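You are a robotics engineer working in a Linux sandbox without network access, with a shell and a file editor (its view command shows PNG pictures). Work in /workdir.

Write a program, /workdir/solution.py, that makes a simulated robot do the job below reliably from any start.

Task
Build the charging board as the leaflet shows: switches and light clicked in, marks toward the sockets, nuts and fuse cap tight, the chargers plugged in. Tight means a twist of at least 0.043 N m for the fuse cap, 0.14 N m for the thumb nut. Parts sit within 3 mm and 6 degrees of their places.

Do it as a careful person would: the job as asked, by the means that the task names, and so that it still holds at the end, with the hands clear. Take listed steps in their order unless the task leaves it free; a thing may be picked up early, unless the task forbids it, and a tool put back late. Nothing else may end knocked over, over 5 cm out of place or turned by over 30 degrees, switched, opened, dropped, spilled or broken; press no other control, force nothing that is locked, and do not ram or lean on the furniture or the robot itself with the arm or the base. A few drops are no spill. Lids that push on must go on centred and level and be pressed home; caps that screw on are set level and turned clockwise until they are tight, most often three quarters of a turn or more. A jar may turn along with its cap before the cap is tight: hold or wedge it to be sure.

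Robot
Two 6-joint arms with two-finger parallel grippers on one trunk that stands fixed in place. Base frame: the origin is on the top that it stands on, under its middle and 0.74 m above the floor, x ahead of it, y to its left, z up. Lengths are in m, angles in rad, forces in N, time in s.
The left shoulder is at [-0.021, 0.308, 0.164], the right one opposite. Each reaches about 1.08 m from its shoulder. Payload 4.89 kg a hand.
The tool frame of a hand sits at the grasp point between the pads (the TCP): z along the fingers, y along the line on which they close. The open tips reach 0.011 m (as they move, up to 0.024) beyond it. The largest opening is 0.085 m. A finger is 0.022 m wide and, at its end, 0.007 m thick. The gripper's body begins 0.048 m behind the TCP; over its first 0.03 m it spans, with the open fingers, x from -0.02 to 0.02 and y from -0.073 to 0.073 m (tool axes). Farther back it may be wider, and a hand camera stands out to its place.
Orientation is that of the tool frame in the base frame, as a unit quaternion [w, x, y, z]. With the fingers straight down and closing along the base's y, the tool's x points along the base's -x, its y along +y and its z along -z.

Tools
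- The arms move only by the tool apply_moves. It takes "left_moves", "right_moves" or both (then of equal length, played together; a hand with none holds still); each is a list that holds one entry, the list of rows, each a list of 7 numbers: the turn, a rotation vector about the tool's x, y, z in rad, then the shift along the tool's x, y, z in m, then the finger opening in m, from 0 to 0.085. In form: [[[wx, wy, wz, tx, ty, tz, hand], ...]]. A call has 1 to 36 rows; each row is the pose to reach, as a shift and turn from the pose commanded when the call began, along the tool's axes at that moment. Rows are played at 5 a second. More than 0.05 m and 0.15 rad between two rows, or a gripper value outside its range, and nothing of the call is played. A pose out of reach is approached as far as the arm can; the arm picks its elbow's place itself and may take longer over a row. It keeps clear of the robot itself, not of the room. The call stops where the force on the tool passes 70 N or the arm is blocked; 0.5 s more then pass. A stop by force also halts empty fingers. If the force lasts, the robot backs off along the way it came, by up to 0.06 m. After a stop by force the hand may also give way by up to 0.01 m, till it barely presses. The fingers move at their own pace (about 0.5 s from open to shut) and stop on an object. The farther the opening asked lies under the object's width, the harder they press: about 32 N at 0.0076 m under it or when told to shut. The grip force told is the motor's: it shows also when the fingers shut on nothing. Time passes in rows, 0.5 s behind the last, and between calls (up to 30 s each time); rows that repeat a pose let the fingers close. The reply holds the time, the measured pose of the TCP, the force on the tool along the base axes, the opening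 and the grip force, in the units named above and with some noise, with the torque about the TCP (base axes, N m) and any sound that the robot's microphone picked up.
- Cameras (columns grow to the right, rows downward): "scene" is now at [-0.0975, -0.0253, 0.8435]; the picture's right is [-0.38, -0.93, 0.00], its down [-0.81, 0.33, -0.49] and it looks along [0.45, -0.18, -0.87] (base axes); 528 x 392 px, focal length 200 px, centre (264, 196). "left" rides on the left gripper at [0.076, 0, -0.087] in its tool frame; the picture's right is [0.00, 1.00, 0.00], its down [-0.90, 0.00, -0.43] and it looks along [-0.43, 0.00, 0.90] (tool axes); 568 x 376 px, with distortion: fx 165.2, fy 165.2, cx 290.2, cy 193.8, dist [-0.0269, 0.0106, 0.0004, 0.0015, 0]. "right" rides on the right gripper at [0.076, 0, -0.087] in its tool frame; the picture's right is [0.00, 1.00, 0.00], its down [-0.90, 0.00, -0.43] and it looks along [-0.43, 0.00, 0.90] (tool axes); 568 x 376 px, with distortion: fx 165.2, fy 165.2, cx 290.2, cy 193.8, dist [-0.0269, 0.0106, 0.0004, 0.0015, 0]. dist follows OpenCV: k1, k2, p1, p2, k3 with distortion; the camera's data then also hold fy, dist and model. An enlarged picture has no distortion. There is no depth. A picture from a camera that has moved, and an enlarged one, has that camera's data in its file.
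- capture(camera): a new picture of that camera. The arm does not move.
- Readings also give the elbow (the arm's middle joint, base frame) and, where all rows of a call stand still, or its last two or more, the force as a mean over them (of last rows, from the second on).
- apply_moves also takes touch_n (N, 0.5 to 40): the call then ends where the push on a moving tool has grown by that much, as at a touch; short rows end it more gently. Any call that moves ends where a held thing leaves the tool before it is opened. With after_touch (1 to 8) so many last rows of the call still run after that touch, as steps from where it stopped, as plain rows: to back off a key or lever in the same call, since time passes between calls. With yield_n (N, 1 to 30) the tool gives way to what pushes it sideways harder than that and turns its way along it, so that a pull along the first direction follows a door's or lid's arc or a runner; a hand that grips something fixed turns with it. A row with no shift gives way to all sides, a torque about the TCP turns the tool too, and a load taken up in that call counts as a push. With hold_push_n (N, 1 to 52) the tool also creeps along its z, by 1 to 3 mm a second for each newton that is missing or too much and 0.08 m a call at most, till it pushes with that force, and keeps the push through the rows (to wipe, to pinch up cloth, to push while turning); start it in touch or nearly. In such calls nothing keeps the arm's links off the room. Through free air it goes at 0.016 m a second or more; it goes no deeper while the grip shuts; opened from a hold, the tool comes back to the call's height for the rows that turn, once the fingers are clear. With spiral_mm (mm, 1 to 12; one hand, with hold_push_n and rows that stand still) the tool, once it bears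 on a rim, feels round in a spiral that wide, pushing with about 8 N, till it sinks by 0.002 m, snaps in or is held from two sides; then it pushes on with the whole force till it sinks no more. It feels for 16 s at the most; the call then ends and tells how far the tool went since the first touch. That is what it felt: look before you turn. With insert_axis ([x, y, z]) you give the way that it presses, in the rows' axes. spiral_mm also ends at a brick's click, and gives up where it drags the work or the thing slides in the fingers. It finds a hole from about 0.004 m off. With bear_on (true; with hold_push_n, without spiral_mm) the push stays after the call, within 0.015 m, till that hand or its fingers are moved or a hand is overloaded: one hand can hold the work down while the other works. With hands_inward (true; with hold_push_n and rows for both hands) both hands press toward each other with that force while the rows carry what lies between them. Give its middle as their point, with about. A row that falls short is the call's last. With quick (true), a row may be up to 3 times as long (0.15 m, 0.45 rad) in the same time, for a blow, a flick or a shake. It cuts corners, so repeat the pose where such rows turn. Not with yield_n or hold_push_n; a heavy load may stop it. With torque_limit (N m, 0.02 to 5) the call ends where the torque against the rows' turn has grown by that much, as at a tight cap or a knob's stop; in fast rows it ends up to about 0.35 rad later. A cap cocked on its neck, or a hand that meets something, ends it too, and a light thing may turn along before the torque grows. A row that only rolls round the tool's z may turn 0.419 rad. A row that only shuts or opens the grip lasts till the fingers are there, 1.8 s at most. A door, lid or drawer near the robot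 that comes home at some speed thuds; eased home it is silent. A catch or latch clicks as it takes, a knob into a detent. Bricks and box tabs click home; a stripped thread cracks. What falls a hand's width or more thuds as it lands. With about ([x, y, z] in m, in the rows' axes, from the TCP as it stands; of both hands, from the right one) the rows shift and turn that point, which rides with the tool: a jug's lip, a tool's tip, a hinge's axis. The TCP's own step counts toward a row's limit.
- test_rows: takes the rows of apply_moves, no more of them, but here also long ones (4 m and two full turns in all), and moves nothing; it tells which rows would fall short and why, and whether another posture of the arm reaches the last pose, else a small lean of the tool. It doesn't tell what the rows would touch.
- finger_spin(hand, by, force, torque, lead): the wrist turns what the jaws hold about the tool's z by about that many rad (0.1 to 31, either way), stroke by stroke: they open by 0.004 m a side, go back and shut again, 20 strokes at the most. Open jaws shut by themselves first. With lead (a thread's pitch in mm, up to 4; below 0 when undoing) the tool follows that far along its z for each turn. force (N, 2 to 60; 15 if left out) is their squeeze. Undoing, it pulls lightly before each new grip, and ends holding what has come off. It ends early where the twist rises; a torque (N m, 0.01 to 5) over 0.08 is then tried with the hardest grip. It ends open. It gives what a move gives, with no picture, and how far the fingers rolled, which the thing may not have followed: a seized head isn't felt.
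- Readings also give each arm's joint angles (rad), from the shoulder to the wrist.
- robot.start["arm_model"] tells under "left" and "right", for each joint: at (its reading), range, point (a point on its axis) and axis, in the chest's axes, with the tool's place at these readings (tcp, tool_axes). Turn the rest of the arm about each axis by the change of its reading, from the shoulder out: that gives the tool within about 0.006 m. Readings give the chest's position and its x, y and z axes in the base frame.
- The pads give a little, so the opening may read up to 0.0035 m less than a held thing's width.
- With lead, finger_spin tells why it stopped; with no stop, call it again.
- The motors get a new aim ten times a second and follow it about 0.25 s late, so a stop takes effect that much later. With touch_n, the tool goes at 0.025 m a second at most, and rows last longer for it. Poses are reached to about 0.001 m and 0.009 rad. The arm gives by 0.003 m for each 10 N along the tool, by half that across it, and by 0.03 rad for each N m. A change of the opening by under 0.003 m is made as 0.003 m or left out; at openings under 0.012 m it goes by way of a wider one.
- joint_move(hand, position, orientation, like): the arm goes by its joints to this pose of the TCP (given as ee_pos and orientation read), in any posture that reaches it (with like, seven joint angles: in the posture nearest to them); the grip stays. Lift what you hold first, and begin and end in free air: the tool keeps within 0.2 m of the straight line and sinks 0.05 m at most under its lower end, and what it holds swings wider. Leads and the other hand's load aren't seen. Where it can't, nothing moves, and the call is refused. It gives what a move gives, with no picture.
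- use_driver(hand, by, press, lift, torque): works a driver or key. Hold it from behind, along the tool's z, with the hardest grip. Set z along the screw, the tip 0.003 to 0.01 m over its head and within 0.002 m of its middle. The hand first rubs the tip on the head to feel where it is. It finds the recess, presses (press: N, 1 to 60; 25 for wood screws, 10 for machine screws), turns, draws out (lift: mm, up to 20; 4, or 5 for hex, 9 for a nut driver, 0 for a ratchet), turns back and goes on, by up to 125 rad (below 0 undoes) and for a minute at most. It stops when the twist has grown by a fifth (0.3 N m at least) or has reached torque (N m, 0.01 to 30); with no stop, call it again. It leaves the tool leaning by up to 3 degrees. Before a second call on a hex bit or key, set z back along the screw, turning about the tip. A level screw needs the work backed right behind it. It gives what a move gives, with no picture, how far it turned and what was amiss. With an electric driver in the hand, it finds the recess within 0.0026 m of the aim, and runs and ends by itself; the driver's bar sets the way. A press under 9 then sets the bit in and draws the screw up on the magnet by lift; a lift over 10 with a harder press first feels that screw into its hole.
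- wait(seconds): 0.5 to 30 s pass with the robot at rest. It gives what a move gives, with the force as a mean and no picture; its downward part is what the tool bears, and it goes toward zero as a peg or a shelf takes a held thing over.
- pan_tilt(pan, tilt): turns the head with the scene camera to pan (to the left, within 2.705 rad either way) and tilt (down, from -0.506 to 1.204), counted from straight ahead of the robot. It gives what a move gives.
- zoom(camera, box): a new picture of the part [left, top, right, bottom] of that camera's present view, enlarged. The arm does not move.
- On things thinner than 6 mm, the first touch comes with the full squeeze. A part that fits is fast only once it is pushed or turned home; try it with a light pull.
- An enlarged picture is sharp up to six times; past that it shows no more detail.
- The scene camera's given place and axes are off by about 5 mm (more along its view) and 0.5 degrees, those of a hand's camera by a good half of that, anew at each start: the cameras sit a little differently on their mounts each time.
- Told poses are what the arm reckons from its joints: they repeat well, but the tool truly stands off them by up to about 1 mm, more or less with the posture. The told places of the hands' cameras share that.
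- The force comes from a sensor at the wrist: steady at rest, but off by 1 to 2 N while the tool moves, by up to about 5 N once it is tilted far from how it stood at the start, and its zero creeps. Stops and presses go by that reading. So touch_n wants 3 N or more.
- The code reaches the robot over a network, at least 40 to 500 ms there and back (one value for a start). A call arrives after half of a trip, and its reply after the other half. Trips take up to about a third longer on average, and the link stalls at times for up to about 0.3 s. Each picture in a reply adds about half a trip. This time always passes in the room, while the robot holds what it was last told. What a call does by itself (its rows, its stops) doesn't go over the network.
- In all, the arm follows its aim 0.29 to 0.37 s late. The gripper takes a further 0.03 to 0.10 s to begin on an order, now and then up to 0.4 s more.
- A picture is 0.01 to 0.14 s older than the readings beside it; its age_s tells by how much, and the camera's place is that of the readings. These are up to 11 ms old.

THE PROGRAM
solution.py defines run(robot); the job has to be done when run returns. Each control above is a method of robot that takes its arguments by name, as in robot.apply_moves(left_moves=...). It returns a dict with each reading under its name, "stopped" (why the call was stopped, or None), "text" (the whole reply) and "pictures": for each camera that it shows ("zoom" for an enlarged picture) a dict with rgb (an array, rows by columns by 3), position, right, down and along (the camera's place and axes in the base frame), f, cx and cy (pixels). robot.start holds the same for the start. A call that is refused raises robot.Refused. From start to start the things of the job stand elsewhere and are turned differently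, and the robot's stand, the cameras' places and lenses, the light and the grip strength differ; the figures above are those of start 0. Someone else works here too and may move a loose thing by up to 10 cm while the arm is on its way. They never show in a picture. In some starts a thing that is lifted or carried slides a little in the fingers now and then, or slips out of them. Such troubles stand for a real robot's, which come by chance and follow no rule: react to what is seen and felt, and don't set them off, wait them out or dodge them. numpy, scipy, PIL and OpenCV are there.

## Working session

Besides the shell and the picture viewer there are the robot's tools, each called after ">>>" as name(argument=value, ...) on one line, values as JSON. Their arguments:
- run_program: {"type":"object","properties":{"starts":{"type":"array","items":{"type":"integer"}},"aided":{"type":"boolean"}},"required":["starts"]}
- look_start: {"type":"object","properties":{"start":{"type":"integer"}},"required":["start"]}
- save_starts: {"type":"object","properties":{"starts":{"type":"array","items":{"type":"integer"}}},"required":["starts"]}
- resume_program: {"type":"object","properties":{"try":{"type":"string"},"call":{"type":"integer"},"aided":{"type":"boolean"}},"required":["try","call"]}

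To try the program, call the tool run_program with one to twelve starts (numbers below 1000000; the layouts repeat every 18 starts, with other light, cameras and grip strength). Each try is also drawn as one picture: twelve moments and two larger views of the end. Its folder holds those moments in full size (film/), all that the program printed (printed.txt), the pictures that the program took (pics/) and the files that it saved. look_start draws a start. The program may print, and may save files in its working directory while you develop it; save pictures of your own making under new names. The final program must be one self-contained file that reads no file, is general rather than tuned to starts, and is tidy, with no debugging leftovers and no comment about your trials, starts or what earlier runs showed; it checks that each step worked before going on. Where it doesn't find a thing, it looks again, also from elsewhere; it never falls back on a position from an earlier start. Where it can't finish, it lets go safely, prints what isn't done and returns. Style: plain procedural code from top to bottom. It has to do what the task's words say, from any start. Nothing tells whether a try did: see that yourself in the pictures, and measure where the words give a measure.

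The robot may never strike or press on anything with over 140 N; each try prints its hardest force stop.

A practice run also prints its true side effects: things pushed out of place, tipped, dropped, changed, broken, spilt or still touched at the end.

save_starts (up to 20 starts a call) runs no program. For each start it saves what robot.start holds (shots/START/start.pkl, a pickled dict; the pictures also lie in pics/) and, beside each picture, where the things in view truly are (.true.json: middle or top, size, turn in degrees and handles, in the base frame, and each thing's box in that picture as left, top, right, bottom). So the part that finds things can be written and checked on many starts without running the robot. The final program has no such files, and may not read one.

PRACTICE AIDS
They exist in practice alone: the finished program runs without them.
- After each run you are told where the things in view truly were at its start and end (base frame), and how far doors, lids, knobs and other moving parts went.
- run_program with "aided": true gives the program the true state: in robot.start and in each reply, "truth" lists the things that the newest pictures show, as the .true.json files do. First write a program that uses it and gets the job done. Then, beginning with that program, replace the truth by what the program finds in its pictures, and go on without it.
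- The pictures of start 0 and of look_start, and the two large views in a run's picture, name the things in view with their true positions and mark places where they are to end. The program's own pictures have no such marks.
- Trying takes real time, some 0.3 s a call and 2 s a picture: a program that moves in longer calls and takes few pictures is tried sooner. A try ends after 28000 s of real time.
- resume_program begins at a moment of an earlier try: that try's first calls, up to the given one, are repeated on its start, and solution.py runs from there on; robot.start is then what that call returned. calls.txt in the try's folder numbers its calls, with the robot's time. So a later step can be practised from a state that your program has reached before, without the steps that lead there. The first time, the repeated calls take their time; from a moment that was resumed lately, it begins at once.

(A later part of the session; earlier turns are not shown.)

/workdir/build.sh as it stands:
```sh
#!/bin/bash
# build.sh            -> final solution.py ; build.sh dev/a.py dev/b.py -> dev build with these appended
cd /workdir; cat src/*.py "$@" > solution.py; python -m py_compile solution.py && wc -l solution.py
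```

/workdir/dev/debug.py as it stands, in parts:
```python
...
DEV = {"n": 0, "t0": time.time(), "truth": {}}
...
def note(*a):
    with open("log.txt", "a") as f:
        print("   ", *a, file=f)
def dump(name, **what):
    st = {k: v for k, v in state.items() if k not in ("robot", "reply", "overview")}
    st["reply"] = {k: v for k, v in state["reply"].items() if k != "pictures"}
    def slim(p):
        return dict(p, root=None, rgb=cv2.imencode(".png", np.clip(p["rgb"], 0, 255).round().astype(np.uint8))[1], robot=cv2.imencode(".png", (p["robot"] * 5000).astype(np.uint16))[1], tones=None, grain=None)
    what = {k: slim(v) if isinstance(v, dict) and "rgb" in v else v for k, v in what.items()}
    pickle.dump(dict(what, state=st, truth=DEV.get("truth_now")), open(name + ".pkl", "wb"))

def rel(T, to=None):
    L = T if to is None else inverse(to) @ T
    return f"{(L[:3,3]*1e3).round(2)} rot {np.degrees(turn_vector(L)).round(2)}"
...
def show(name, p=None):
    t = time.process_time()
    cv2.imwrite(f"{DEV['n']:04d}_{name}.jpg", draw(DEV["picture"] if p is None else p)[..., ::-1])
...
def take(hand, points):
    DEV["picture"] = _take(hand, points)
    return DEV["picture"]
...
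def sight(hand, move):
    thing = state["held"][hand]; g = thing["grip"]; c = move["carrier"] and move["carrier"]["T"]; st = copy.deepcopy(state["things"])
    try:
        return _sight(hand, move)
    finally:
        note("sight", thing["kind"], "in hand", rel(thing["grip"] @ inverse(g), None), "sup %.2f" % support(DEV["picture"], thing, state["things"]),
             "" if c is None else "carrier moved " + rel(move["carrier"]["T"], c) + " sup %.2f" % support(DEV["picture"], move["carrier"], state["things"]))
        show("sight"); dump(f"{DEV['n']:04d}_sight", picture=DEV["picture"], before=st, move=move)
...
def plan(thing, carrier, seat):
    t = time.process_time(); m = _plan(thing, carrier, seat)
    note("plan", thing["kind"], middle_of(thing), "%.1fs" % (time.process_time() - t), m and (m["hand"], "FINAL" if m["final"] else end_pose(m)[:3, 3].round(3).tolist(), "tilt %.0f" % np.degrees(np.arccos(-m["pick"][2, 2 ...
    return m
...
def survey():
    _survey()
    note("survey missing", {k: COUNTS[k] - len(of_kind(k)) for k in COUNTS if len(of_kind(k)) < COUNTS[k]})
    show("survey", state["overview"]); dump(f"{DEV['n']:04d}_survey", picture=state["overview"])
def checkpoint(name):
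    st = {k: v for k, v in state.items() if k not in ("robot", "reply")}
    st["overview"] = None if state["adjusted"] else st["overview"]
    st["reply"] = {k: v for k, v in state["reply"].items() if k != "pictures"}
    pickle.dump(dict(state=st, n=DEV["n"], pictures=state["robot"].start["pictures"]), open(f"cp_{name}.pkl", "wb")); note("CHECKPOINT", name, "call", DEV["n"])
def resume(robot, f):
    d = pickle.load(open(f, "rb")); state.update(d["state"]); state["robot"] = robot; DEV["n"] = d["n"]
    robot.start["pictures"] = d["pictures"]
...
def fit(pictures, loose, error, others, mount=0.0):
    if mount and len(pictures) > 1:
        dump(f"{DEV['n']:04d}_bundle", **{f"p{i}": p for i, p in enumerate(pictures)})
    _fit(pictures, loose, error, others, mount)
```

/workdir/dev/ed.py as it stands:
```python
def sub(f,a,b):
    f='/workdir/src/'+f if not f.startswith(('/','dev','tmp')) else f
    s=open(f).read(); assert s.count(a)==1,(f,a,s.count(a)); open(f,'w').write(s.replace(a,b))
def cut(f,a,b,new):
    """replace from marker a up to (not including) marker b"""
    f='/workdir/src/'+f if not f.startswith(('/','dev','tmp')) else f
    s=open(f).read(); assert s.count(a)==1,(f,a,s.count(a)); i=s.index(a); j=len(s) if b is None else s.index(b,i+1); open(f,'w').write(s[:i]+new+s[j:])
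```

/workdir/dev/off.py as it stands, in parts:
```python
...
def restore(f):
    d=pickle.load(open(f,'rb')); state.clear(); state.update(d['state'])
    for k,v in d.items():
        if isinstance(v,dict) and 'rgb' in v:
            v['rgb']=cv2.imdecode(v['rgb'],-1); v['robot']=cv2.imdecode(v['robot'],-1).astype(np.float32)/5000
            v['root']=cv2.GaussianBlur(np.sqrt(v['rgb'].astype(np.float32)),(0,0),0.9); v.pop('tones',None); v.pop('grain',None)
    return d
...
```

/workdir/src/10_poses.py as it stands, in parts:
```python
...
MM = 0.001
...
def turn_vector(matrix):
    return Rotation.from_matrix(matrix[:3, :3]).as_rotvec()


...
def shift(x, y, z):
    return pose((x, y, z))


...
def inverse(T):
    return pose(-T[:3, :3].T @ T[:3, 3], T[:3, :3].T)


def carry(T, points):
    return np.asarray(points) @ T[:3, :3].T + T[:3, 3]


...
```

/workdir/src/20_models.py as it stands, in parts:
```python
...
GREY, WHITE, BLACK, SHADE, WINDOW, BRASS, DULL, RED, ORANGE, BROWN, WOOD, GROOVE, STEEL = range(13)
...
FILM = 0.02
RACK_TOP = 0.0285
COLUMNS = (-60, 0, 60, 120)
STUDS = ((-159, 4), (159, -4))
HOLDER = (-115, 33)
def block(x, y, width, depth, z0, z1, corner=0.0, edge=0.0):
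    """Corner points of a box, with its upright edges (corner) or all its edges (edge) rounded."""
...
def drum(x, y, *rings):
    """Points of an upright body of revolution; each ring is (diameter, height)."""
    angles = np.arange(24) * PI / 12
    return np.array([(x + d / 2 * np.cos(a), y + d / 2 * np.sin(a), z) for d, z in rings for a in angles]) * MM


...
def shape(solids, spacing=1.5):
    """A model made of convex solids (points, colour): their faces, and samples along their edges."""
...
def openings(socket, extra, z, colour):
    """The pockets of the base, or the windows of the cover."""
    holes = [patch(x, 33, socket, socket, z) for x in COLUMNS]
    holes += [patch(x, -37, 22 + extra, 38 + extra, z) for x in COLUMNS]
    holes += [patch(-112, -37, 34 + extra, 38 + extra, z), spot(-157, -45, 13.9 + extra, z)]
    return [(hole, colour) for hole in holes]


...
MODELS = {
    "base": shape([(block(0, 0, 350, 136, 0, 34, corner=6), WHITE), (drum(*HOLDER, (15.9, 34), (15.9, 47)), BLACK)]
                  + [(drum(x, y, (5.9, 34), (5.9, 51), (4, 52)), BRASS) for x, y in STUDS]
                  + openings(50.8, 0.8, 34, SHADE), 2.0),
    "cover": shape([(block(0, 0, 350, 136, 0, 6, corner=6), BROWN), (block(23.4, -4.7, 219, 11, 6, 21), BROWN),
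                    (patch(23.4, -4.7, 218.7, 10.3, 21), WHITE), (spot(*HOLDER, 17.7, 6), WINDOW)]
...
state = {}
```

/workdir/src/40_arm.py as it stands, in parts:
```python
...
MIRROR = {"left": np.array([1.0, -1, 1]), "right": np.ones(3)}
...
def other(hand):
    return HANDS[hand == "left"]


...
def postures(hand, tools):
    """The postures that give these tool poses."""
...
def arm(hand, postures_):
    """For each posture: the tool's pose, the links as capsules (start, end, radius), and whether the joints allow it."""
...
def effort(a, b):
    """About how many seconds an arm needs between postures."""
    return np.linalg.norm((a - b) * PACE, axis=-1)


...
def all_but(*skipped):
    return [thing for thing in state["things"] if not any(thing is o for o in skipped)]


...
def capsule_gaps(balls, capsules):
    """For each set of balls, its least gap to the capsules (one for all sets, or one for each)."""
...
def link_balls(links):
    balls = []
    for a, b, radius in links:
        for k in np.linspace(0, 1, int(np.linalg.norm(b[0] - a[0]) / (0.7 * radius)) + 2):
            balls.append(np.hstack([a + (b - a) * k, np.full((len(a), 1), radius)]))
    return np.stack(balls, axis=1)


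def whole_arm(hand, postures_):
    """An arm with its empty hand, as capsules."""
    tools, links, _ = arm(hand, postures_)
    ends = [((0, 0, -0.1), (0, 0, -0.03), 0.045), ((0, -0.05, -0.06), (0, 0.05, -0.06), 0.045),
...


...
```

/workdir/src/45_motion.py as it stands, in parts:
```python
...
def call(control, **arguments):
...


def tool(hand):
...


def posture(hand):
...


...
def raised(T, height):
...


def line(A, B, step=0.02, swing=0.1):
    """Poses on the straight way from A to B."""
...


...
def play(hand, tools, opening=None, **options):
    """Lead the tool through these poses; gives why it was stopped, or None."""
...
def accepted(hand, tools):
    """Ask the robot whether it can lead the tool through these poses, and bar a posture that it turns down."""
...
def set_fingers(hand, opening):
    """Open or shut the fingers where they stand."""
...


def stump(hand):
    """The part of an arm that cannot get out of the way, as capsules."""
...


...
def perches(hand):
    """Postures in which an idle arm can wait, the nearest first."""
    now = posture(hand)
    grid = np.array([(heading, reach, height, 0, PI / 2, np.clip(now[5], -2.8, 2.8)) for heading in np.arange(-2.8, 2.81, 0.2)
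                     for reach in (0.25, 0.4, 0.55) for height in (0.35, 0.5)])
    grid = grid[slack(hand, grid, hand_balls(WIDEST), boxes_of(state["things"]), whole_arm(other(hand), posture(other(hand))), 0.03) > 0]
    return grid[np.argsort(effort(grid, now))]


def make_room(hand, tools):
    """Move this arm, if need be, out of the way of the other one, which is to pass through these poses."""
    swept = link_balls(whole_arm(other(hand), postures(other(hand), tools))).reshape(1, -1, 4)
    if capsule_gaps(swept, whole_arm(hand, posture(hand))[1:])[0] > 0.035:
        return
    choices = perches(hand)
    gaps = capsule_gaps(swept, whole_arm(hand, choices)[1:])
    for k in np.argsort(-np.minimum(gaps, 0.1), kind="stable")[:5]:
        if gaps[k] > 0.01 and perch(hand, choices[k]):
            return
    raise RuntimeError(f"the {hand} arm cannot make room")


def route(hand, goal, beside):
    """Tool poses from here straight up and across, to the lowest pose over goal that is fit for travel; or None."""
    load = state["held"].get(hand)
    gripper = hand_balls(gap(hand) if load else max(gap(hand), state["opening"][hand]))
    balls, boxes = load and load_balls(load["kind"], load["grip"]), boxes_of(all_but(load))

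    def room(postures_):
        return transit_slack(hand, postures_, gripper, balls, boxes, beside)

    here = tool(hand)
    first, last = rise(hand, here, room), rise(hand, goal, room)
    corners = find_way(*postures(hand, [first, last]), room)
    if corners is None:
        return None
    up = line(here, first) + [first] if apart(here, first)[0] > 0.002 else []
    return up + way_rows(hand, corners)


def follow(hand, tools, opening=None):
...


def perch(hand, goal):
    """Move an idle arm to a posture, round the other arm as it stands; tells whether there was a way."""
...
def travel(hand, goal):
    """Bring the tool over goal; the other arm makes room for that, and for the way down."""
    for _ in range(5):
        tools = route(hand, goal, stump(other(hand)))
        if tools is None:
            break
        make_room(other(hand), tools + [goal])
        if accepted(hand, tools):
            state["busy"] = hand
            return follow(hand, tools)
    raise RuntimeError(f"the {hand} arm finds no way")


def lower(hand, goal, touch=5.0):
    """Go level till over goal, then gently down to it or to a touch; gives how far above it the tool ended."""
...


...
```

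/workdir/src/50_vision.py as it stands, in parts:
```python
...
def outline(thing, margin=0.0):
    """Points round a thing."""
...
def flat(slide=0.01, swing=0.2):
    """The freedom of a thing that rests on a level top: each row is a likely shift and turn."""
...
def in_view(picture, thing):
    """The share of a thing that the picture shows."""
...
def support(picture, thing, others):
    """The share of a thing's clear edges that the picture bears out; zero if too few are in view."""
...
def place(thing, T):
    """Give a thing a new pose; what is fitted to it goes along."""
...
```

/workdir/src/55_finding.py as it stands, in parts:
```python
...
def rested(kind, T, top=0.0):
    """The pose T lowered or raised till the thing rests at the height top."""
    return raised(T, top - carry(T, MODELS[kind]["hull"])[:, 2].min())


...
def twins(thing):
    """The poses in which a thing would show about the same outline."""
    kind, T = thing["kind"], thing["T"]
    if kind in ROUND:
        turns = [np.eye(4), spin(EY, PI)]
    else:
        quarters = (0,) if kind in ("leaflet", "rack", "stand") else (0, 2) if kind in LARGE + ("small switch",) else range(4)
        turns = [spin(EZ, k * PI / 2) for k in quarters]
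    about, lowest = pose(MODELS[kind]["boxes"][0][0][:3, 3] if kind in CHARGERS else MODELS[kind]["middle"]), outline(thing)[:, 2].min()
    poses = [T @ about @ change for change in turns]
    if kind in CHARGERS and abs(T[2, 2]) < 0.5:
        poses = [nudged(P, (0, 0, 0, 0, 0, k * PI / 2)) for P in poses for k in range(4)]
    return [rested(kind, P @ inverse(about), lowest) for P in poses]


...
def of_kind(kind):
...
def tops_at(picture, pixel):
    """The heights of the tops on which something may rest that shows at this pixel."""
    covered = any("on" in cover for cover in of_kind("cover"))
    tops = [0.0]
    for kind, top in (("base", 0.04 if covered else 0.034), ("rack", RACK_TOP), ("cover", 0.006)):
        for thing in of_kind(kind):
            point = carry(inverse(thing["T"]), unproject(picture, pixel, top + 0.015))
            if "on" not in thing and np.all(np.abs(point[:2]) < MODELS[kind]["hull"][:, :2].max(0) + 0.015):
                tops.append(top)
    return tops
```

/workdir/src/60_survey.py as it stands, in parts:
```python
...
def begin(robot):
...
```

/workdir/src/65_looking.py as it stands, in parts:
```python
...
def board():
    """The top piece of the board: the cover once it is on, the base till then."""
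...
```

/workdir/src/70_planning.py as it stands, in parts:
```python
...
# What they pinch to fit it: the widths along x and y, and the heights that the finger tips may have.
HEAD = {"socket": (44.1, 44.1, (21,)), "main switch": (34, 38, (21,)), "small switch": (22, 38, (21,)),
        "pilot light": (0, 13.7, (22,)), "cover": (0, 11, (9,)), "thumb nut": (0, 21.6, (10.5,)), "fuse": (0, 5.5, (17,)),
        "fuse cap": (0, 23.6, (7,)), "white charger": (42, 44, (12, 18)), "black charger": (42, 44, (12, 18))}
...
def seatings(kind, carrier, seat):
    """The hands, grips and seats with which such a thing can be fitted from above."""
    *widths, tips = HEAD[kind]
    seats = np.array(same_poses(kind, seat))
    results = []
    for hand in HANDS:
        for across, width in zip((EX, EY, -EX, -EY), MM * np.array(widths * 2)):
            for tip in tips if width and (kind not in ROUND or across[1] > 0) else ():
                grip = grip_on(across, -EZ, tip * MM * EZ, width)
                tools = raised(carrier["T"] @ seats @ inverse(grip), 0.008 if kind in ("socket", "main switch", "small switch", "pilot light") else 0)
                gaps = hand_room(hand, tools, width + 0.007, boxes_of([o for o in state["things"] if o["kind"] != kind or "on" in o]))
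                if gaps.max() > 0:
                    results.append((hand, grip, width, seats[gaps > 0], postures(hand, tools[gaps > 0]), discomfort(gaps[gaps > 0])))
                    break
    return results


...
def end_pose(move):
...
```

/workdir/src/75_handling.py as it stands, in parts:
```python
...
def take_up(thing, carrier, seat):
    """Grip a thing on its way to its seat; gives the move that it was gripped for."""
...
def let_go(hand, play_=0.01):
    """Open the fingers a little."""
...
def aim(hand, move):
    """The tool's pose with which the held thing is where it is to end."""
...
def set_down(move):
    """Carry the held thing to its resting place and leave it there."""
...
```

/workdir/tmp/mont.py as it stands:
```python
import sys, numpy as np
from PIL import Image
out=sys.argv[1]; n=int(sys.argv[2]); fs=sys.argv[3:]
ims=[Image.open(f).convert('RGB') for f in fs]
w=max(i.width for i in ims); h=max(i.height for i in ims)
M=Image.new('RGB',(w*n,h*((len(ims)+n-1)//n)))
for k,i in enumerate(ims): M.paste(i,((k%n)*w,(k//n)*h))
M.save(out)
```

```bash
cd /workdir; cat > tmp/lg.sh <<'EOF'
#!/bin/bash
# compact log view: lg.sh run [from] [to]
grep -v -E "zoom|test_rows \{[^}]*\}   every|capture" /workdir/runs/$1/log.txt | sed -E "s/ real=[0-9]+//; s/apply_moves \{'(l|r)[a-z]+_moves': ([0-9]+)/\1\2/; s/'//g; s/ +/ /g; s/the commanded pose is now the measured one//; s/ M=\[[^]]*\]/${M:+&}/" | sed -n "/^\[${2:-1}\]/,/^\[${3:-99999}\]/p" | cut -c1-${W:-230}
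EOF
chmod +x tmp/lg.sh; tmp/lg.sh 013_start8 24; tail -3 runs/013_start8/log.txt | cut -c1-300;  tmp/lg.sh 013_start8 | tail -75
```

```text
[76] t=143.2 real=240 apply_moves {'right_moves': 5, 'hold_push_n': 30} p=[ 0.2069 -0.2204  0.0708] F=[-7.2, -3.7, 28.5] M=[-0.13, 0.31, -0.04] o=0.0311 g=7.3  
    push 30 [ 0.   -1.24 -7.36] rot [-0.51 -0.03 -0.11]
[77] t=144.4 real=242 apply_moves {'right_moves': 3} p=[ 0.2059 -0.2216  0.1088] F=[-0.5, -0.7, -0.2] M=[0.09, -0.06, 0.02] o=0.0333 g=0.0 STOP stopped in row 3 (right hand): the held thing left the tool; the commanded pose is now the measured one stopped in row 3 (right hand): the held thing left t
[5] t=22.0 r23} p=[-0.165 -0.2488 0.5008] F=[0.0, -0.3, -0.1] o=0.0851 g=0.1 
 survey missing {}
 CHECKPOINT survey call 12
 plan socket [ 0.1118 -0.1456 0.015 ] 0.1s (right, FINAL, tilt 0, up then 1, w 44 o 60 cost 9.4)
[14] t=51.1 r14} p=[ 0.2313 -0.1836 0.1798] F=[0.1, -0.2, 0.1] o=0.0851 g=0.1 
[17] t=55.0 r14} p=[ 0.3366 -0.3239 0.1635] F=[-0.6, -0.1, 0.7] o=0.0851 g=0.1 
[20] t=59.2 r15} p=[ 0.3741 -0.3061 0.1645] F=[-1.1, -0.8, -2.0] o=0.0851 g=0.0 
[23] t=62.3 r10} p=[ 0.2659 -0.244 0.1639] F=[-1.6, -1.1, -1.2] o=0.0851 g=0.0 
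 mount right [ 1.13 -1.35 -3.46] rot [-0.26 0.43 -0.22] scene [ 5.41 1.8 -2.04] rot [0.01 0.06 0.03] base [ 310.26 -276.8 0. ] rot [ 0. 0. -46.81]
[26] t=68.6 r22} p=[ 0.1112 -0.1459 0.0929] F=[0.4, -0.2, 0.5] o=0.0599 g=0.0 
 inspect socket True at [ 0.1077 -0.1522 0.015 ] up [0. 0. 1.] moved [-0.05 -1.36 0. ] rot [ 0. 0. -0.04] sup 0.93
 plan socket [ 0.1077 -0.1522 0.015 ] 0.1s (right, FINAL, tilt 0, up then 1, w 44 o 60 cost 4.1)
[29] t=72.7 r5, touch_n: 5.0} p=[ 0.1081 -0.1513 0.0436] F=[-0.2, -0.3, 0.6] o=0.0599 g=0.1 
[30] t=73.8 r1} p=[ 0.1081 -0.1513 0.0438] F=[-0.6, 0.2, 0.6] o=0.044 g=26.6 
[32] t=77.3 r13} p=[ 0.2942 -0.2102 0.1228] F=[0.2, -0.1, -0.2] o=0.044 g=26.5 
 sight socket in hand [-0.63 0.09 0.01] rot [-0.01 -0.04 0.03] sup 0.62 carrier moved [-0.04 -0.78 0. ] rot [ 0. 0. -0.03] sup 0.99
[34] t=80.4 r5, touch_n: 5.0} p=[ 0.2931 -0.2108 0.0833] F=[0.0, 0.3, -0.2] o=0.044 g=26.6 
 sight socket in hand [0.03 0.06 0.01] rot [-0.02 -0.05 0.02] sup 0.53 carrier moved [-0.08 0.25 0. ] rot [ 0. 0. -0.] sup 1.00
[36] t=82.1 r3, touch_n: 5.0} p=[ 0.2933 -0.2101 0.0796] F=[-0.7, -0.8, 0.2] o=0.044 g=26.1 
 off [-0.27 0.22 25.78] rot [-0.43 -0.01 -0.03]
[37] t=83.3 r4, touch_n: 4} p=[ 0.2929 -0.2104 0.0792] F=[-1.0, -1.0, 0.1] o=0.044 g=26.5 STOP stopped in row 2 (right hand): the force on the tool changed by as much as was asked; the commanded pose now lies on the rows line, as 
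 off [-0.13 0.21 25.37] rot [ 0.21 -0.26 0.12]
[38] t=90.6 r5, hold_push_n: 8, spiral_mm: 3} p=[ 0.2922 -0.2122 0.0622] F=[0.0, -0.1, 0.6] o=0.044 g=26.2 STOP stopped in row 5 (right hand): it sank and bears again, or is held from two sides;  the right tool went since the firs
 off [ 0.48 -1.16 8.37] rot [ 0.7 0.04 -0.03]
[39] t=91.7 r1} p=[ 0.2922 -0.2122 0.0621] F=[0.3, -0.6, 0.2] o=0.054 g=0.0 
[40] t=93.0 r3} p=[ 0.2917 -0.2122 0.112 ] F=[0.0, -0.2, -0.1] o=0.054 g=0.0 
 dropped socket [-59.8 32.86 16.3 ] rot [0.02 0.32 0.03] sup 0.87 base [ 309.67 -277.8 0. ] rot [ 0. 0. -46.85]
[43] t=94.6 r2} p=[ 0.2934 -0.2109 0.1042] F=[-0.5, -0.6, 0.6] o=0.02 g=0.0 
[44] t=97.2 r5, touch_n: 3} p=[ 0.2929 -0.2113 0.0721] F=[0.3, 0.1, 1.8] o=0.02 g=0.0 STOP stopped in row 4 (right hand): the force on the tool changed by as much as was asked; the commanded pose now lies on the rows line, as far 
 touch [-0.25 -0.01 -7.78] rot [ 0.26 -0.02 -0.02]
[45] t=98.9 r5, hold_push_n: 5} p=[ 0.2929 -0.2114 0.072 ] F=[-1.2, -1.0, 7.0] o=0.02 g=0.2 
 push 5 [-0.18 -0.09 -7.68] rot [ 0.26 -0.02 -0.02]
[46] t=100.6 r5, hold_push_n: 10} p=[ 0.293 -0.2114 0.072 ] F=[-2.0, -1.8, 9.8] o=0.02 g=0.1 
 push 10 [-0.25 -0.15 -7.68] rot [ 0.11 0.04 -0.02]
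[47] t=102.3 r5, hold_push_n: 15} p=[ 0.293 -0.2114 0.072 ] F=[-3.9, -2.3, 16.2] o=0.02 g=0.9 
 push 15 [-0.25 -0.15 -7.68] rot [ 0.11 0.04 -0.02]
[48] t=104.0 r5, hold_push_n: 20} p=[ 0.293 -0.2114 0.072 ] F=[-4.8, -2.5, 19.3] o=0.02 g=0.5 
 push 20 [-0.25 -0.15 -7.68] rot [ 0.11 0.04 -0.02]
[49] t=105.7 r5, hold_push_n: 30} p=[ 0.2932 -0.2115 0.0719] F=[-7.8, -4.4, 31.0] o=0.0204 g=2.2 
 push 30 [-0.33 -0.36 -7.58] rot [ 0. 0. -0.02]
[50] t=107.1 r3} p=[ 0.2931 -0.2114 0.1128] F=[-0.1, -0.3, -0.2] o=0.02 g=0.1 
[51] t=108.2 r1} p=[ 0.2927 -0.2115 0.1124] F=[-0.4, -0.6, -0.3] o=0.0599 g=0.0 
 pressed socket [-59.77 32.8 16.51] rot [-0.22 0.28 0.06] sup 0.76 base [ 309.48 -277.85 0. ] rot [ 0. 0. -46.82]
 CHECKPOINT socket call 52
 plan main switch [ 0.0311 -0.1093 0.017 ] 0.1s (right, FINAL, tilt 0, up then 1, w 34 o 50 cost 5.7)
[54] t=111.0 r8} p=[ 0.0323 -0.1087 0.095 ] F=[0.0, -0.2, 0.1] o=0.05 g=0.1 
 inspect main switch True at [ 0.03 -0.1081 0.017 ] up [0. 0. 1.] moved [-1.46 0.71 0. ] rot [0. 0. 0.76] sup 0.79
 plan main switch [ 0.03 -0.1081 0.017 ] 0.1s (right, FINAL, tilt 0, up then 1, w 34 o 50 cost 4.2)
[57] t=115.1 r5, touch_n: 5.0} p=[ 0.0299 -0.1074 0.045 ] F=[-0.5, 0.0, 0.2] o=0.05 g=0.0 
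[58] t=116.2 r1} p=[ 0.0299 -0.1074 0.0451] F=[-0.4, 0.0, 0.6] o=0.034 g=30.0 
[60] t=119.3 r11} p=[ 0.2067 -0.2207 0.1243] F=[-0.4, -0.2, -0.6] o=0.034 g=29.8 
 sight main switch in hand [-0.39 0.23 0. ] rot [-0.02 -0.01 0.05] sup 0.62 carrier moved [0.05 0.24 0. ] rot [0. 0. 0.04] sup 1.00
[62] t=122.3 r5, touch_n: 5.0} p=[ 0.2072 -0.2205 0.0837] F=[-0.1, -0.6, -0.2] o=0.034 g=30.0 
 sight main switch in hand [-0.04 -0. 0. ] rot [-0.03 -0.05 0.04] sup 0.62 carrier moved [ 0.21 -0.07 0. ] rot [ 0. 0. -0.] sup 1.00
[64] t=124.0 r3, touch_n: 5.0} p=[ 0.2069 -0.2213 0.0804] F=[0.0, -0.1, -0.2] o=0.034 g=29.8 
 off [-0. 0.66 25.3 ] rot [-0.05 0.09 0.11]
[65] t=125.5 r4, touch_n: 4} p=[ 0.2058 -0.2216 0.075 ] F=[-0.3, 0.2, 0.1] o=0.034 g=30.4 STOP stopped in row 3 (right hand): the force on the tool changed by as much as was asked; the commanded pose now lies on the rows line, as 
 off [-0.54 -0.35 19.9 ] rot [-0.05 0.09 0.11]
[66] t=126.6 r1} p=[ 0.2058 -0.2216 0.0749] F=[-0.3, 0.2, -0.2] o=0.044 g=0.1 
[67] t=128.0 r3} p=[ 0.2054 -0.2216 0.1251] F=[-0.1, -0.5, -0.4] o=0.044 g=0.1 
 dropped main switch [-111.95 -36.94 12.81] rot [-0.37 0.21 0.01] sup 0.02 base [ 309.66 -277.53 0. ] rot [ 0. 0. -46.78]
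[70] t=132.0 r14} p=[ 0.2063 -0.2218 0.103 ] F=[-0.5, -0.6, 0.1] o=0.0329 g=0.0 
[71] t=134.1 r5, touch_n: 3} p=[ 0.2067 -0.2208 0.0838] F=[-0.3, -0.5, -0.2] o=0.0329 g=0.0 STOP stopped in row 3 (right hand): the force on the tool changed by as much as was asked; the commanded pose now lies on the rows line, a
 touch [ 0.16 -0.82 -20.36] rot [ 0.11 -0.05 0.35]
[72] t=135.8 r5, hold_push_n: 5} p=[ 0.2068 -0.2207 0.079 ] F=[-0.6, -0.4, 2.1] o=0.0329 g=0.0 
 push 5 [ 0.15 -0.96 -15.56] rot [0. 0. 0.35]
[73] t=137.5 r5, hold_push_n: 10} p=[ 0.2067 -0.2207 0.0761] F=[-2.3, -1.2, 8.4] o=0.0333 g=1.0 
 push 10 [ 0.08 -0.89 -12.66] rot [0. 0. 0.35]
[74] t=139.2 r5, hold_push_n: 15} p=[ 0.2069 -0.2206 0.0746] F=[-3.3, -1.9, 14.1] o=0.034 g=3.1 
 push 15 [ 0.15 -1.1 -11.16] rot [-0.11 0.05 0.35]
[75] t=141.5 r5, hold_push_n: 20} p=[ 0.2067 -0.2205 0.071 ] F=[-1.9, -1.6, 20.0] o=0.0307 g=6.3 heard: snap
 push 20 [-0.06 -1.02 -7.56] rot [-0.32 0.14 -0.11]
[76] t=143.2 r5, hold_push_n: 30} p=[ 0.2069 -0.2204 0.0708] F=[-7.2, -3.7, 28.5] o=0.0311 g=7.3 
 push 30 [ 0. -1.24 -7.36] rot [-0.51 -0.03 -0.11]
[77] t=144.4 r3} p=[ 0.2059 -0.2216 0.1088] F=[-0.5, -0.7, -0.2] o=0.0333 g=0.0 STOP stopped in row 3 (right hand): the held thing left the tool;  stopped in row 3 (right hand): the held thing left the tool; the commanded pose is 
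```

```bash
cd /workdir; grep -E "^\[(37|38|65)\]" runs/013_start8/log.txt | cut -c150-900; cd runs/013_start8; ls *.jpg; python ../../tmp/mont.py ../../tmp/a.png 2 0035_sight.jpg 0052_pressed.jpg 0063_sight.jpg 0068_dropped.jpg
```

```text
 STOP stopped in row 2 (right hand): the force on the tool changed by as much as was asked; the commanded pose now lies on the row's line, as far along as the tool got stopped in row 2 (right hand): the force on the tool changed by as much as was asked; the commanded pose now lies on the row's line, as far along as the tool got
.04] o=0.044 g=26.2 STOP stopped in row 5 (right hand): it sank and bears again, or is held from two sides; the commanded pose is now the measured one the right tool went since the first touch: [-0.0006, -0.0011, 0.0002] | stopped in row 5 (right hand): it sank and bears again, or is held from two sides; the commanded pose is now the measured one
4 STOP stopped in row 3 (right hand): the force on the tool changed by as much as was asked; the commanded pose now lies on the row's line, as far along as the tool got stopped in row 3 (right hand): the force on the tool changed by as much as was asked; the commanded pose now lies on the row's line, as far along as the tool got
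0012_survey.jpg
0024_adjust.jpg
0027_inspect.jpg
0033_sight.jpg
0035_sight.jpg
0041_dropped.jpg
0052_pressed.jpg
0055_inspect.jpg
0061_sight.jpg
0063_sight.jpg
0068_dropped.jpg
```

View /workdir/tmp/a.png

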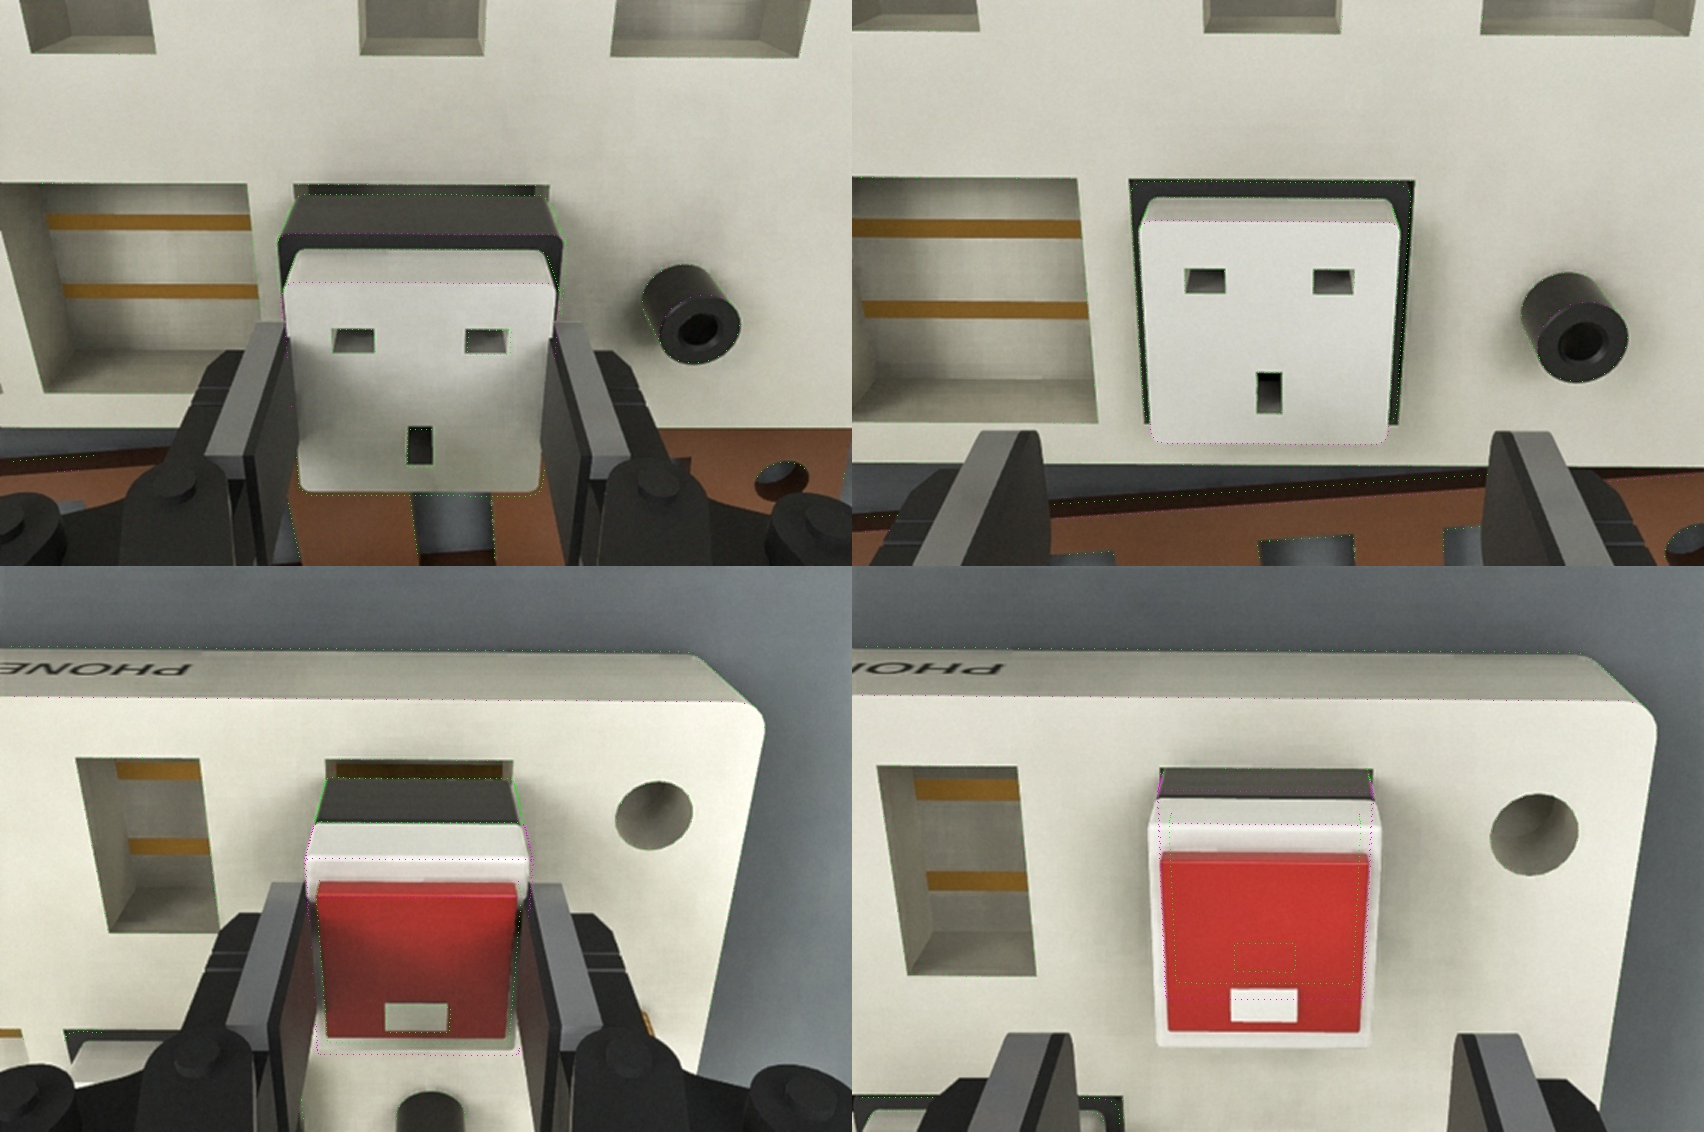

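```bash
cd /workdir; tail -6 runs/013_start5/log.txt | cut -c1-400; python - <<'EOF'
exec(open('dev/ed.py').read())
cut('20_models.py','''    "base": shape([(block(0, 0, 350, 136, 0, 34''','''    "cover": shape''','''    "base": shape([(block(0, 0, 350, 136, 2, 36, corner=6), WHITE), (drum(*HOLDER, (15.9, 36), (15.9, 49)), BLACK)]
                  + [(drum(x, y, (5.9, 36), (5.9, 53), (4, 54)), BRASS) for x, y in STUDS]
                  + openings(50.8, 0.8, 36, SHADE), 2.0),
''')
sub('55_finding.py','''    return raised(T, top - carry(T, MODELS[kind]["hull"])[:, 2].min())''','''    return raised(T, top + FEET * (kind == "base") - carry(T, MODELS[kind]["hull"])[:, 2].min())''')
sub('55_finding.py','''MODELS[kind]["middle"]), outline(thing)[:, 2].min()
''','''MODELS[kind]["middle"]), outline(thing)[:, 2].min()
    lowest -= FEET * (kind == "base")
''')
sub('55_finding.py','("base", 0.04 if covered else 0.034)','("base", BASE_TOP + 0.006 * covered)')
sub('20_models.py','RACK_TOP = 0.0285\n','FEET, BASE_TOP, RACK_TOP = 0.002, 0.036, 0.0285\n')
EOF
cat > tmp/t7.py <<'EOF'
exec(open('/workdir/dev/off.py').read())
for f in sys.argv[1:]:
    d=restore(f); ps=[d[k] for k in d if k[0]=='p']; top=board()
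    for err in (0.012,0.005):
        fit(ps,[(top,flat())],err,state['things'],mount=0.003)
    M=state['mount'][ps[0]['camera']]
    print(f,(M[:3,3]*1e3).round(2),np.degrees(turn_vector(M)).round(2),top['T'][:3,3]*1e3,[round(float(support(p,top,state['things'])),2) for p in ps])
    for t in all_but(top):
        if t['kind']=='leaflet' or sum(in_view(p,t)>0.5 for p in ps)<2: continue
        fit(ps,[(t,flat())],0.005,state['things']); fit(ps,[(t,np.diag([.01,.01,.01,0,0,.03]))],0.003,state['things'])
        print('   ',t['kind'],'lowest %.2f'%(outline(t)[:,2].min()*1e3),[round(float(support(p,t,state['things'])),2) for p in ps])
EOF
python tmp/t7.py $(ls runs/013_start8/*bundle.pkl | head -1) $(ls runs/013_start5/*bundle.pkl | head -1)
```

```text
    mount left [-1.87  0.02  0.49] rot [-0.18 -0.01  0.13] scene [-0.33 -3.76  4.31] rot [0.03 0.21 0.48] base [ 363.51 -342.97    0.  ] rot [  0.     0.   -45.25]
[26] t=50.6 real=83 test_rows {'left_moves': 11}   every row is in reach
[27] t=54.7 real=85 apply_moves {'left_moves': 11} p=[ 0.2049 -0.4146  0.0969] F=[3.8, -1.4, -1.7] M=[-0.02, 0.46, -0.37] o=0.0663 g=0.1  
[28] t=54.7 real=86 zoom {'camera': 'left', 'box': [195, 181, 379, 303]}   
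    inspect socket True at [ 0.2038 -0.4279  0.015 ] up [0. 0. 1.] moved [ 2.24 -1.34 -0.  ] rot [0.   0.   0.03] sup 0.83
    plan socket [ 0.2038 -0.4279  0.015 ] 0.8s ('left', [0.02, -0.16, 0.0], 'tilt 29', 'up then 1', 'w 50 o 66 cost 4.4')
runs/013_start8/0024_bundle.pkl [ 1.06 -0.14 -4.83] [-0.19  0.36 -0.16] [ 310.2196 -277.0973    0.    ] [0.98, 0.99, 0.98, 0.93]
    black charger lowest -0.71 [0.78, 0.88, 0.0, 0.63]
    stand lowest 0.34 [0.95, 0.93, 0.98, 0.0]
    socket lowest -0.21 [0.96, 0.0, 0.97, 0.92]
    black charger lowest -0.77 [0.68, 0.0, 0.86, 0.83]
    small switch lowest -0.79 [0.85, 0.0, 0.89, 0.92]
runs/013_start5/0025_bundle.pkl [-2.16  1.06 -0.87] [-0.18  0.11 -0.12] [ 363.8915 -342.5781    0.    ] [0.99, 0.99, 0.89, 0.98]
    cover lowest 1.74 [0.66, 0.99, 0.61, 0.65]
    main switch lowest -0.38 [0.9, 0.81, 0.83, 0.8]
    stand lowest 0.51 [0.73, 0.63, 0.0, 1.0]
    socket lowest -0.13 [0.93, 0.91, 0.83, 0.89]
    thumb nut lowest 0.60 [0.87, 0.7, 0.79, 0.75]
    fuse cap lowest -1.22 [0.37, 0.0, 0.0, 0.38]
    small switch lowest 0.23 [0.5, 0.0, 0.0, 0.55]
    pilot light lowest 0.62 [0.36, 0.0, 0.59, 0.35]
```

```bash
cd /workdir; cat > tmp/t8.py <<'EOF'
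exec(open('/workdir/dev/off.py').read())
d=restore('runs/013_start5/0028_inspect.pkl'); th=state['things'][d['index']]; base=board()
m=plan(th,base,shift(-.06,.033,.018)); print(m['hand'],m['final'],m['pick'][:3].round(2))
tools=route('left',raised(m['pick'],0.03),stump('right'))
for name,tt in (('route',tools),('goal',[m['pick']])):
    swept=link_balls(whole_arm('left',postures('left',tt))).reshape(1,-1,4)
    ch=perches('right'); g=capsule_gaps(swept,whole_arm('right',ch)[1:]); k=np.argsort(-g)[:3]; print(name,g[k],ch[k],len(ch),posture('right'))
    print([round(capsule_gaps(swept,[c])[0],3) for c in whole_arm('right',ch[k[0]])])
EOF
python tmp/t8.py
```

```text
left False [[-0.35 -0.91 -0.19  0.21]
 [-0.8   0.4  -0.44 -0.42]
 [ 0.48  0.   -0.88  0.03]]
route [0.0534 0.0534 0.0534] [[ 2.      0.25    0.5     0.      1.5708 -0.6708]
 [ 2.      0.4     0.35    0.      1.5708 -0.6708]
 [ 2.      0.25    0.35    0.      1.5708 -0.6708]] 67 [-2.8002  0.5502  0.3499 -0.0043  1.5721 -0.6708]
[np.float64(0.011), np.float64(0.053), np.float64(0.161), np.float64(0.276), np.float64(0.289), np.float64(0.354), np.float64(0.377), np.float64(0.33), np.float64(0.292), np.float64(0.251), np.float64(0.264), np.float64(0.325)]
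goal [0.0739 0.0739 0.0739] [[ 2.      0.25    0.5     0.      1.5708 -0.6708]
 [ 2.      0.4     0.35    0.      1.5708 -0.6708]
 [ 2.      0.25    0.35    0.      1.5708 -0.6708]] 67 [-2.8002  0.5502  0.3499 -0.0043  1.5721 -0.6708]
[np.float64(0.011), np.float64(0.074), np.float64(0.174), np.float64(0.326), np.float64(0.339), np.float64(0.357), np.float64(0.386), np.float64(0.332), np.float64(0.287), np.float64(0.249), np.float64(0.257), np.float64(0.322)]
```

```bash
cd /workdir; python - <<'EOF'
exec(open('dev/ed.py').read())
M='45_motion.py'
cut(M,'def make_room(hand, tools):','def route','''def make_room(hand, tools):
    """Move this arm, if need be, out of the way of the other one, which is to pass through these poses."""
    swept = link_balls(whole_arm(other(hand), postures(other(hand), tools))).reshape(1, -1, 4)
    if capsule_gaps(swept, whole_arm(hand, posture(hand))[1:])[0] > 0.035:
        return True
    choices = perches(hand)
    gaps = capsule_gaps(swept, whole_arm(hand, choices)[1:])
    order = np.argsort(effort(choices, posture(hand)) + 80 * np.maximum(0.1 - gaps, 0))
    return any(perch(hand, choices[k]) for k in order[gaps[order] > 0.025][:6])


def back_off(hand):
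    """Draw an arm away from the other one's side."""
    choices = perches(hand)
    away = arm(hand, choices)[0][:, 1, 3] * -MIRROR[hand][1]
    any(perch(hand, choices[k]) for k in np.argsort(effort(choices, posture(hand)) + 30 * np.maximum(0.35 - away, 0))[:6])


''')
sub(M,'''        make_room(other(hand), tools + [goal])
        if accepted(hand, tools):
            state["busy"] = hand
            return follow(hand, tools)
''','''        if not make_room(other(hand), tools + [goal]):
            back_off(hand)
        elif accepted(hand, tools):
            state["busy"] = hand
            return follow(hand, tools)
    state["barred"][hand].append(postures(hand, goal)[0])
''')
sub(M,'for reach in (0.25, 0.4, 0.55)','for reach in (0.25, 0.4, 0.55, 0.7)')
P='70_planning.py'
sub(P,'''"socket": (44.1, 44.1, (21,))''','''"socket": (44.1, 44.1, (20.5,))''')
sub(P,'''raised(carrier["T"] @ seats @ inverse(grip), 0.008 if kind in ("socket", "main switch", "small switch", "pilot light") else 0)''','''carrier["T"] @ seats @ inverse(grip)''')
sub(P,'"pilot light": (0, 13.7, (22,))','"pilot light": (0, 13.7, (27,))')
sub(P,'"fuse": (0, 5.5, (17,))','"fuse": (0, 5.5, (19,))')
EOF
cat > dev/e3.py <<'EOF'
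def measure(hand, thing, name):
    p = take(hand, outline(thing, 0.03))
    fit([p], [(board(), flat())], 0.002, all_but(thing)) if thing["kind"] != "cover" else None
    fit([p], [(thing, np.diag([0.0003, 0.0003, 0.01, 0.01, 0.01, 0.01]))], 0.004, state["things"])
    base = of_kind("base")[0]
    note(name, thing["kind"], rel(thing["T"], base["T"]), "sup %.2f" % support(p, thing, state["things"]), "base", rel(base["T"]))
    show(name); dump(f"{DEV['n']:04d}_{name}", picture=p)
def off(move):
    thing = state["held"][move["hand"]]
    note("off", rel(thing["T"], end_pose(move))); return (thing["T"] - end_pose(move))[2, 3]
def trial(kind, x, y, z, entry, force):
    base = of_kind("base")[0]
    seat = shift(x * MM, y * MM, z * MM); entry *= MM
    thing = min([t for t in of_kind(kind) if "on" not in t or kind == "fuse"], key=lambda t: np.linalg.norm(t["T"][:3, 3] - base["T"][:3, 3]))
    while True:
        move = take_up(thing, base, seat)
        if move["final"]: break
        set_down(move)
    hand = move["hand"]
    travel(hand, raised(aim(hand, move), entry + 0.01)); sight(hand, move)
    lower(hand, raised(aim(hand, move), entry + 0.004)); sight(hand, move)
    lower(hand, raised(aim(hand, move), -0.001), 4)
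    if off(move) > entry - 0.002 and kind not in ("thumb nut", "fuse cap"):
        play(hand, [tool(hand)] * 5, hold_push_n=force, spiral_mm=3); off(move)
    play(hand, [tool(hand)] * 10, hold_push_n=force); off(move)
    if kind in ("thumb nut", "fuse cap"):
        for i in range(4):
            r = call("finger_spin", hand=hand, by=6.3, force=20, torque=0.25 if kind == "thumb nut" else 0.07, lead=1.0); off(move)
            if r["stopped"]: break
    where = thing["T"]
    let_go(hand); place(thing, raised(end_pose(move), (where - end_pose(move))[2, 3])); thing["on"] = base
    play(hand, line(tool(hand), raised(tool(hand), 0.05)))
    set_fingers(hand, 0.06)
    measure(hand, thing, "done")
STEPS = [("socket", x, 33, 18, 18, 8) for x in COLUMNS] + [("main switch", -112, -37, 18, 18, 25)] + [("small switch", x, -37, 18, 18, 25) for x in COLUMNS]
STEPS += [("pilot light", -157, -45, 12, 24, 25), ("cover", 0, 0, 36, 18, 8), ("thumb nut", -159, 4, 42, 12, 4), ("thumb nut", 159, -4, 42, 12, 4), ("fuse", -115, 33, 33, 16, 5), ("fuse cap", -115, 33, 43, 8, 4)]
STEPS += [(k, x, 33, 48, 22, 30) for k, x in zip(("white charger", "black charger", "black charger", "white charger"), COLUMNS)]
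FROM = None
def run(robot):
    if FROM:
        resume(robot, FROM[0])
    else:
        begin(robot); survey()
    for i, step in enumerate(STEPS):
        if FROM and i < FROM[1]: continue
        checkpoint(str(i)); trial(*step)
EOF
sed -i 's/    st\["overview"\] = None if state\["adjusted"\] else st\["overview"\]/    st["overview"] = None if state["adjusted"] else st["overview"]; note("")/' dev/debug.py
./build.sh dev/debug.py dev/e3.py
```

```text
1740 solution.py
```

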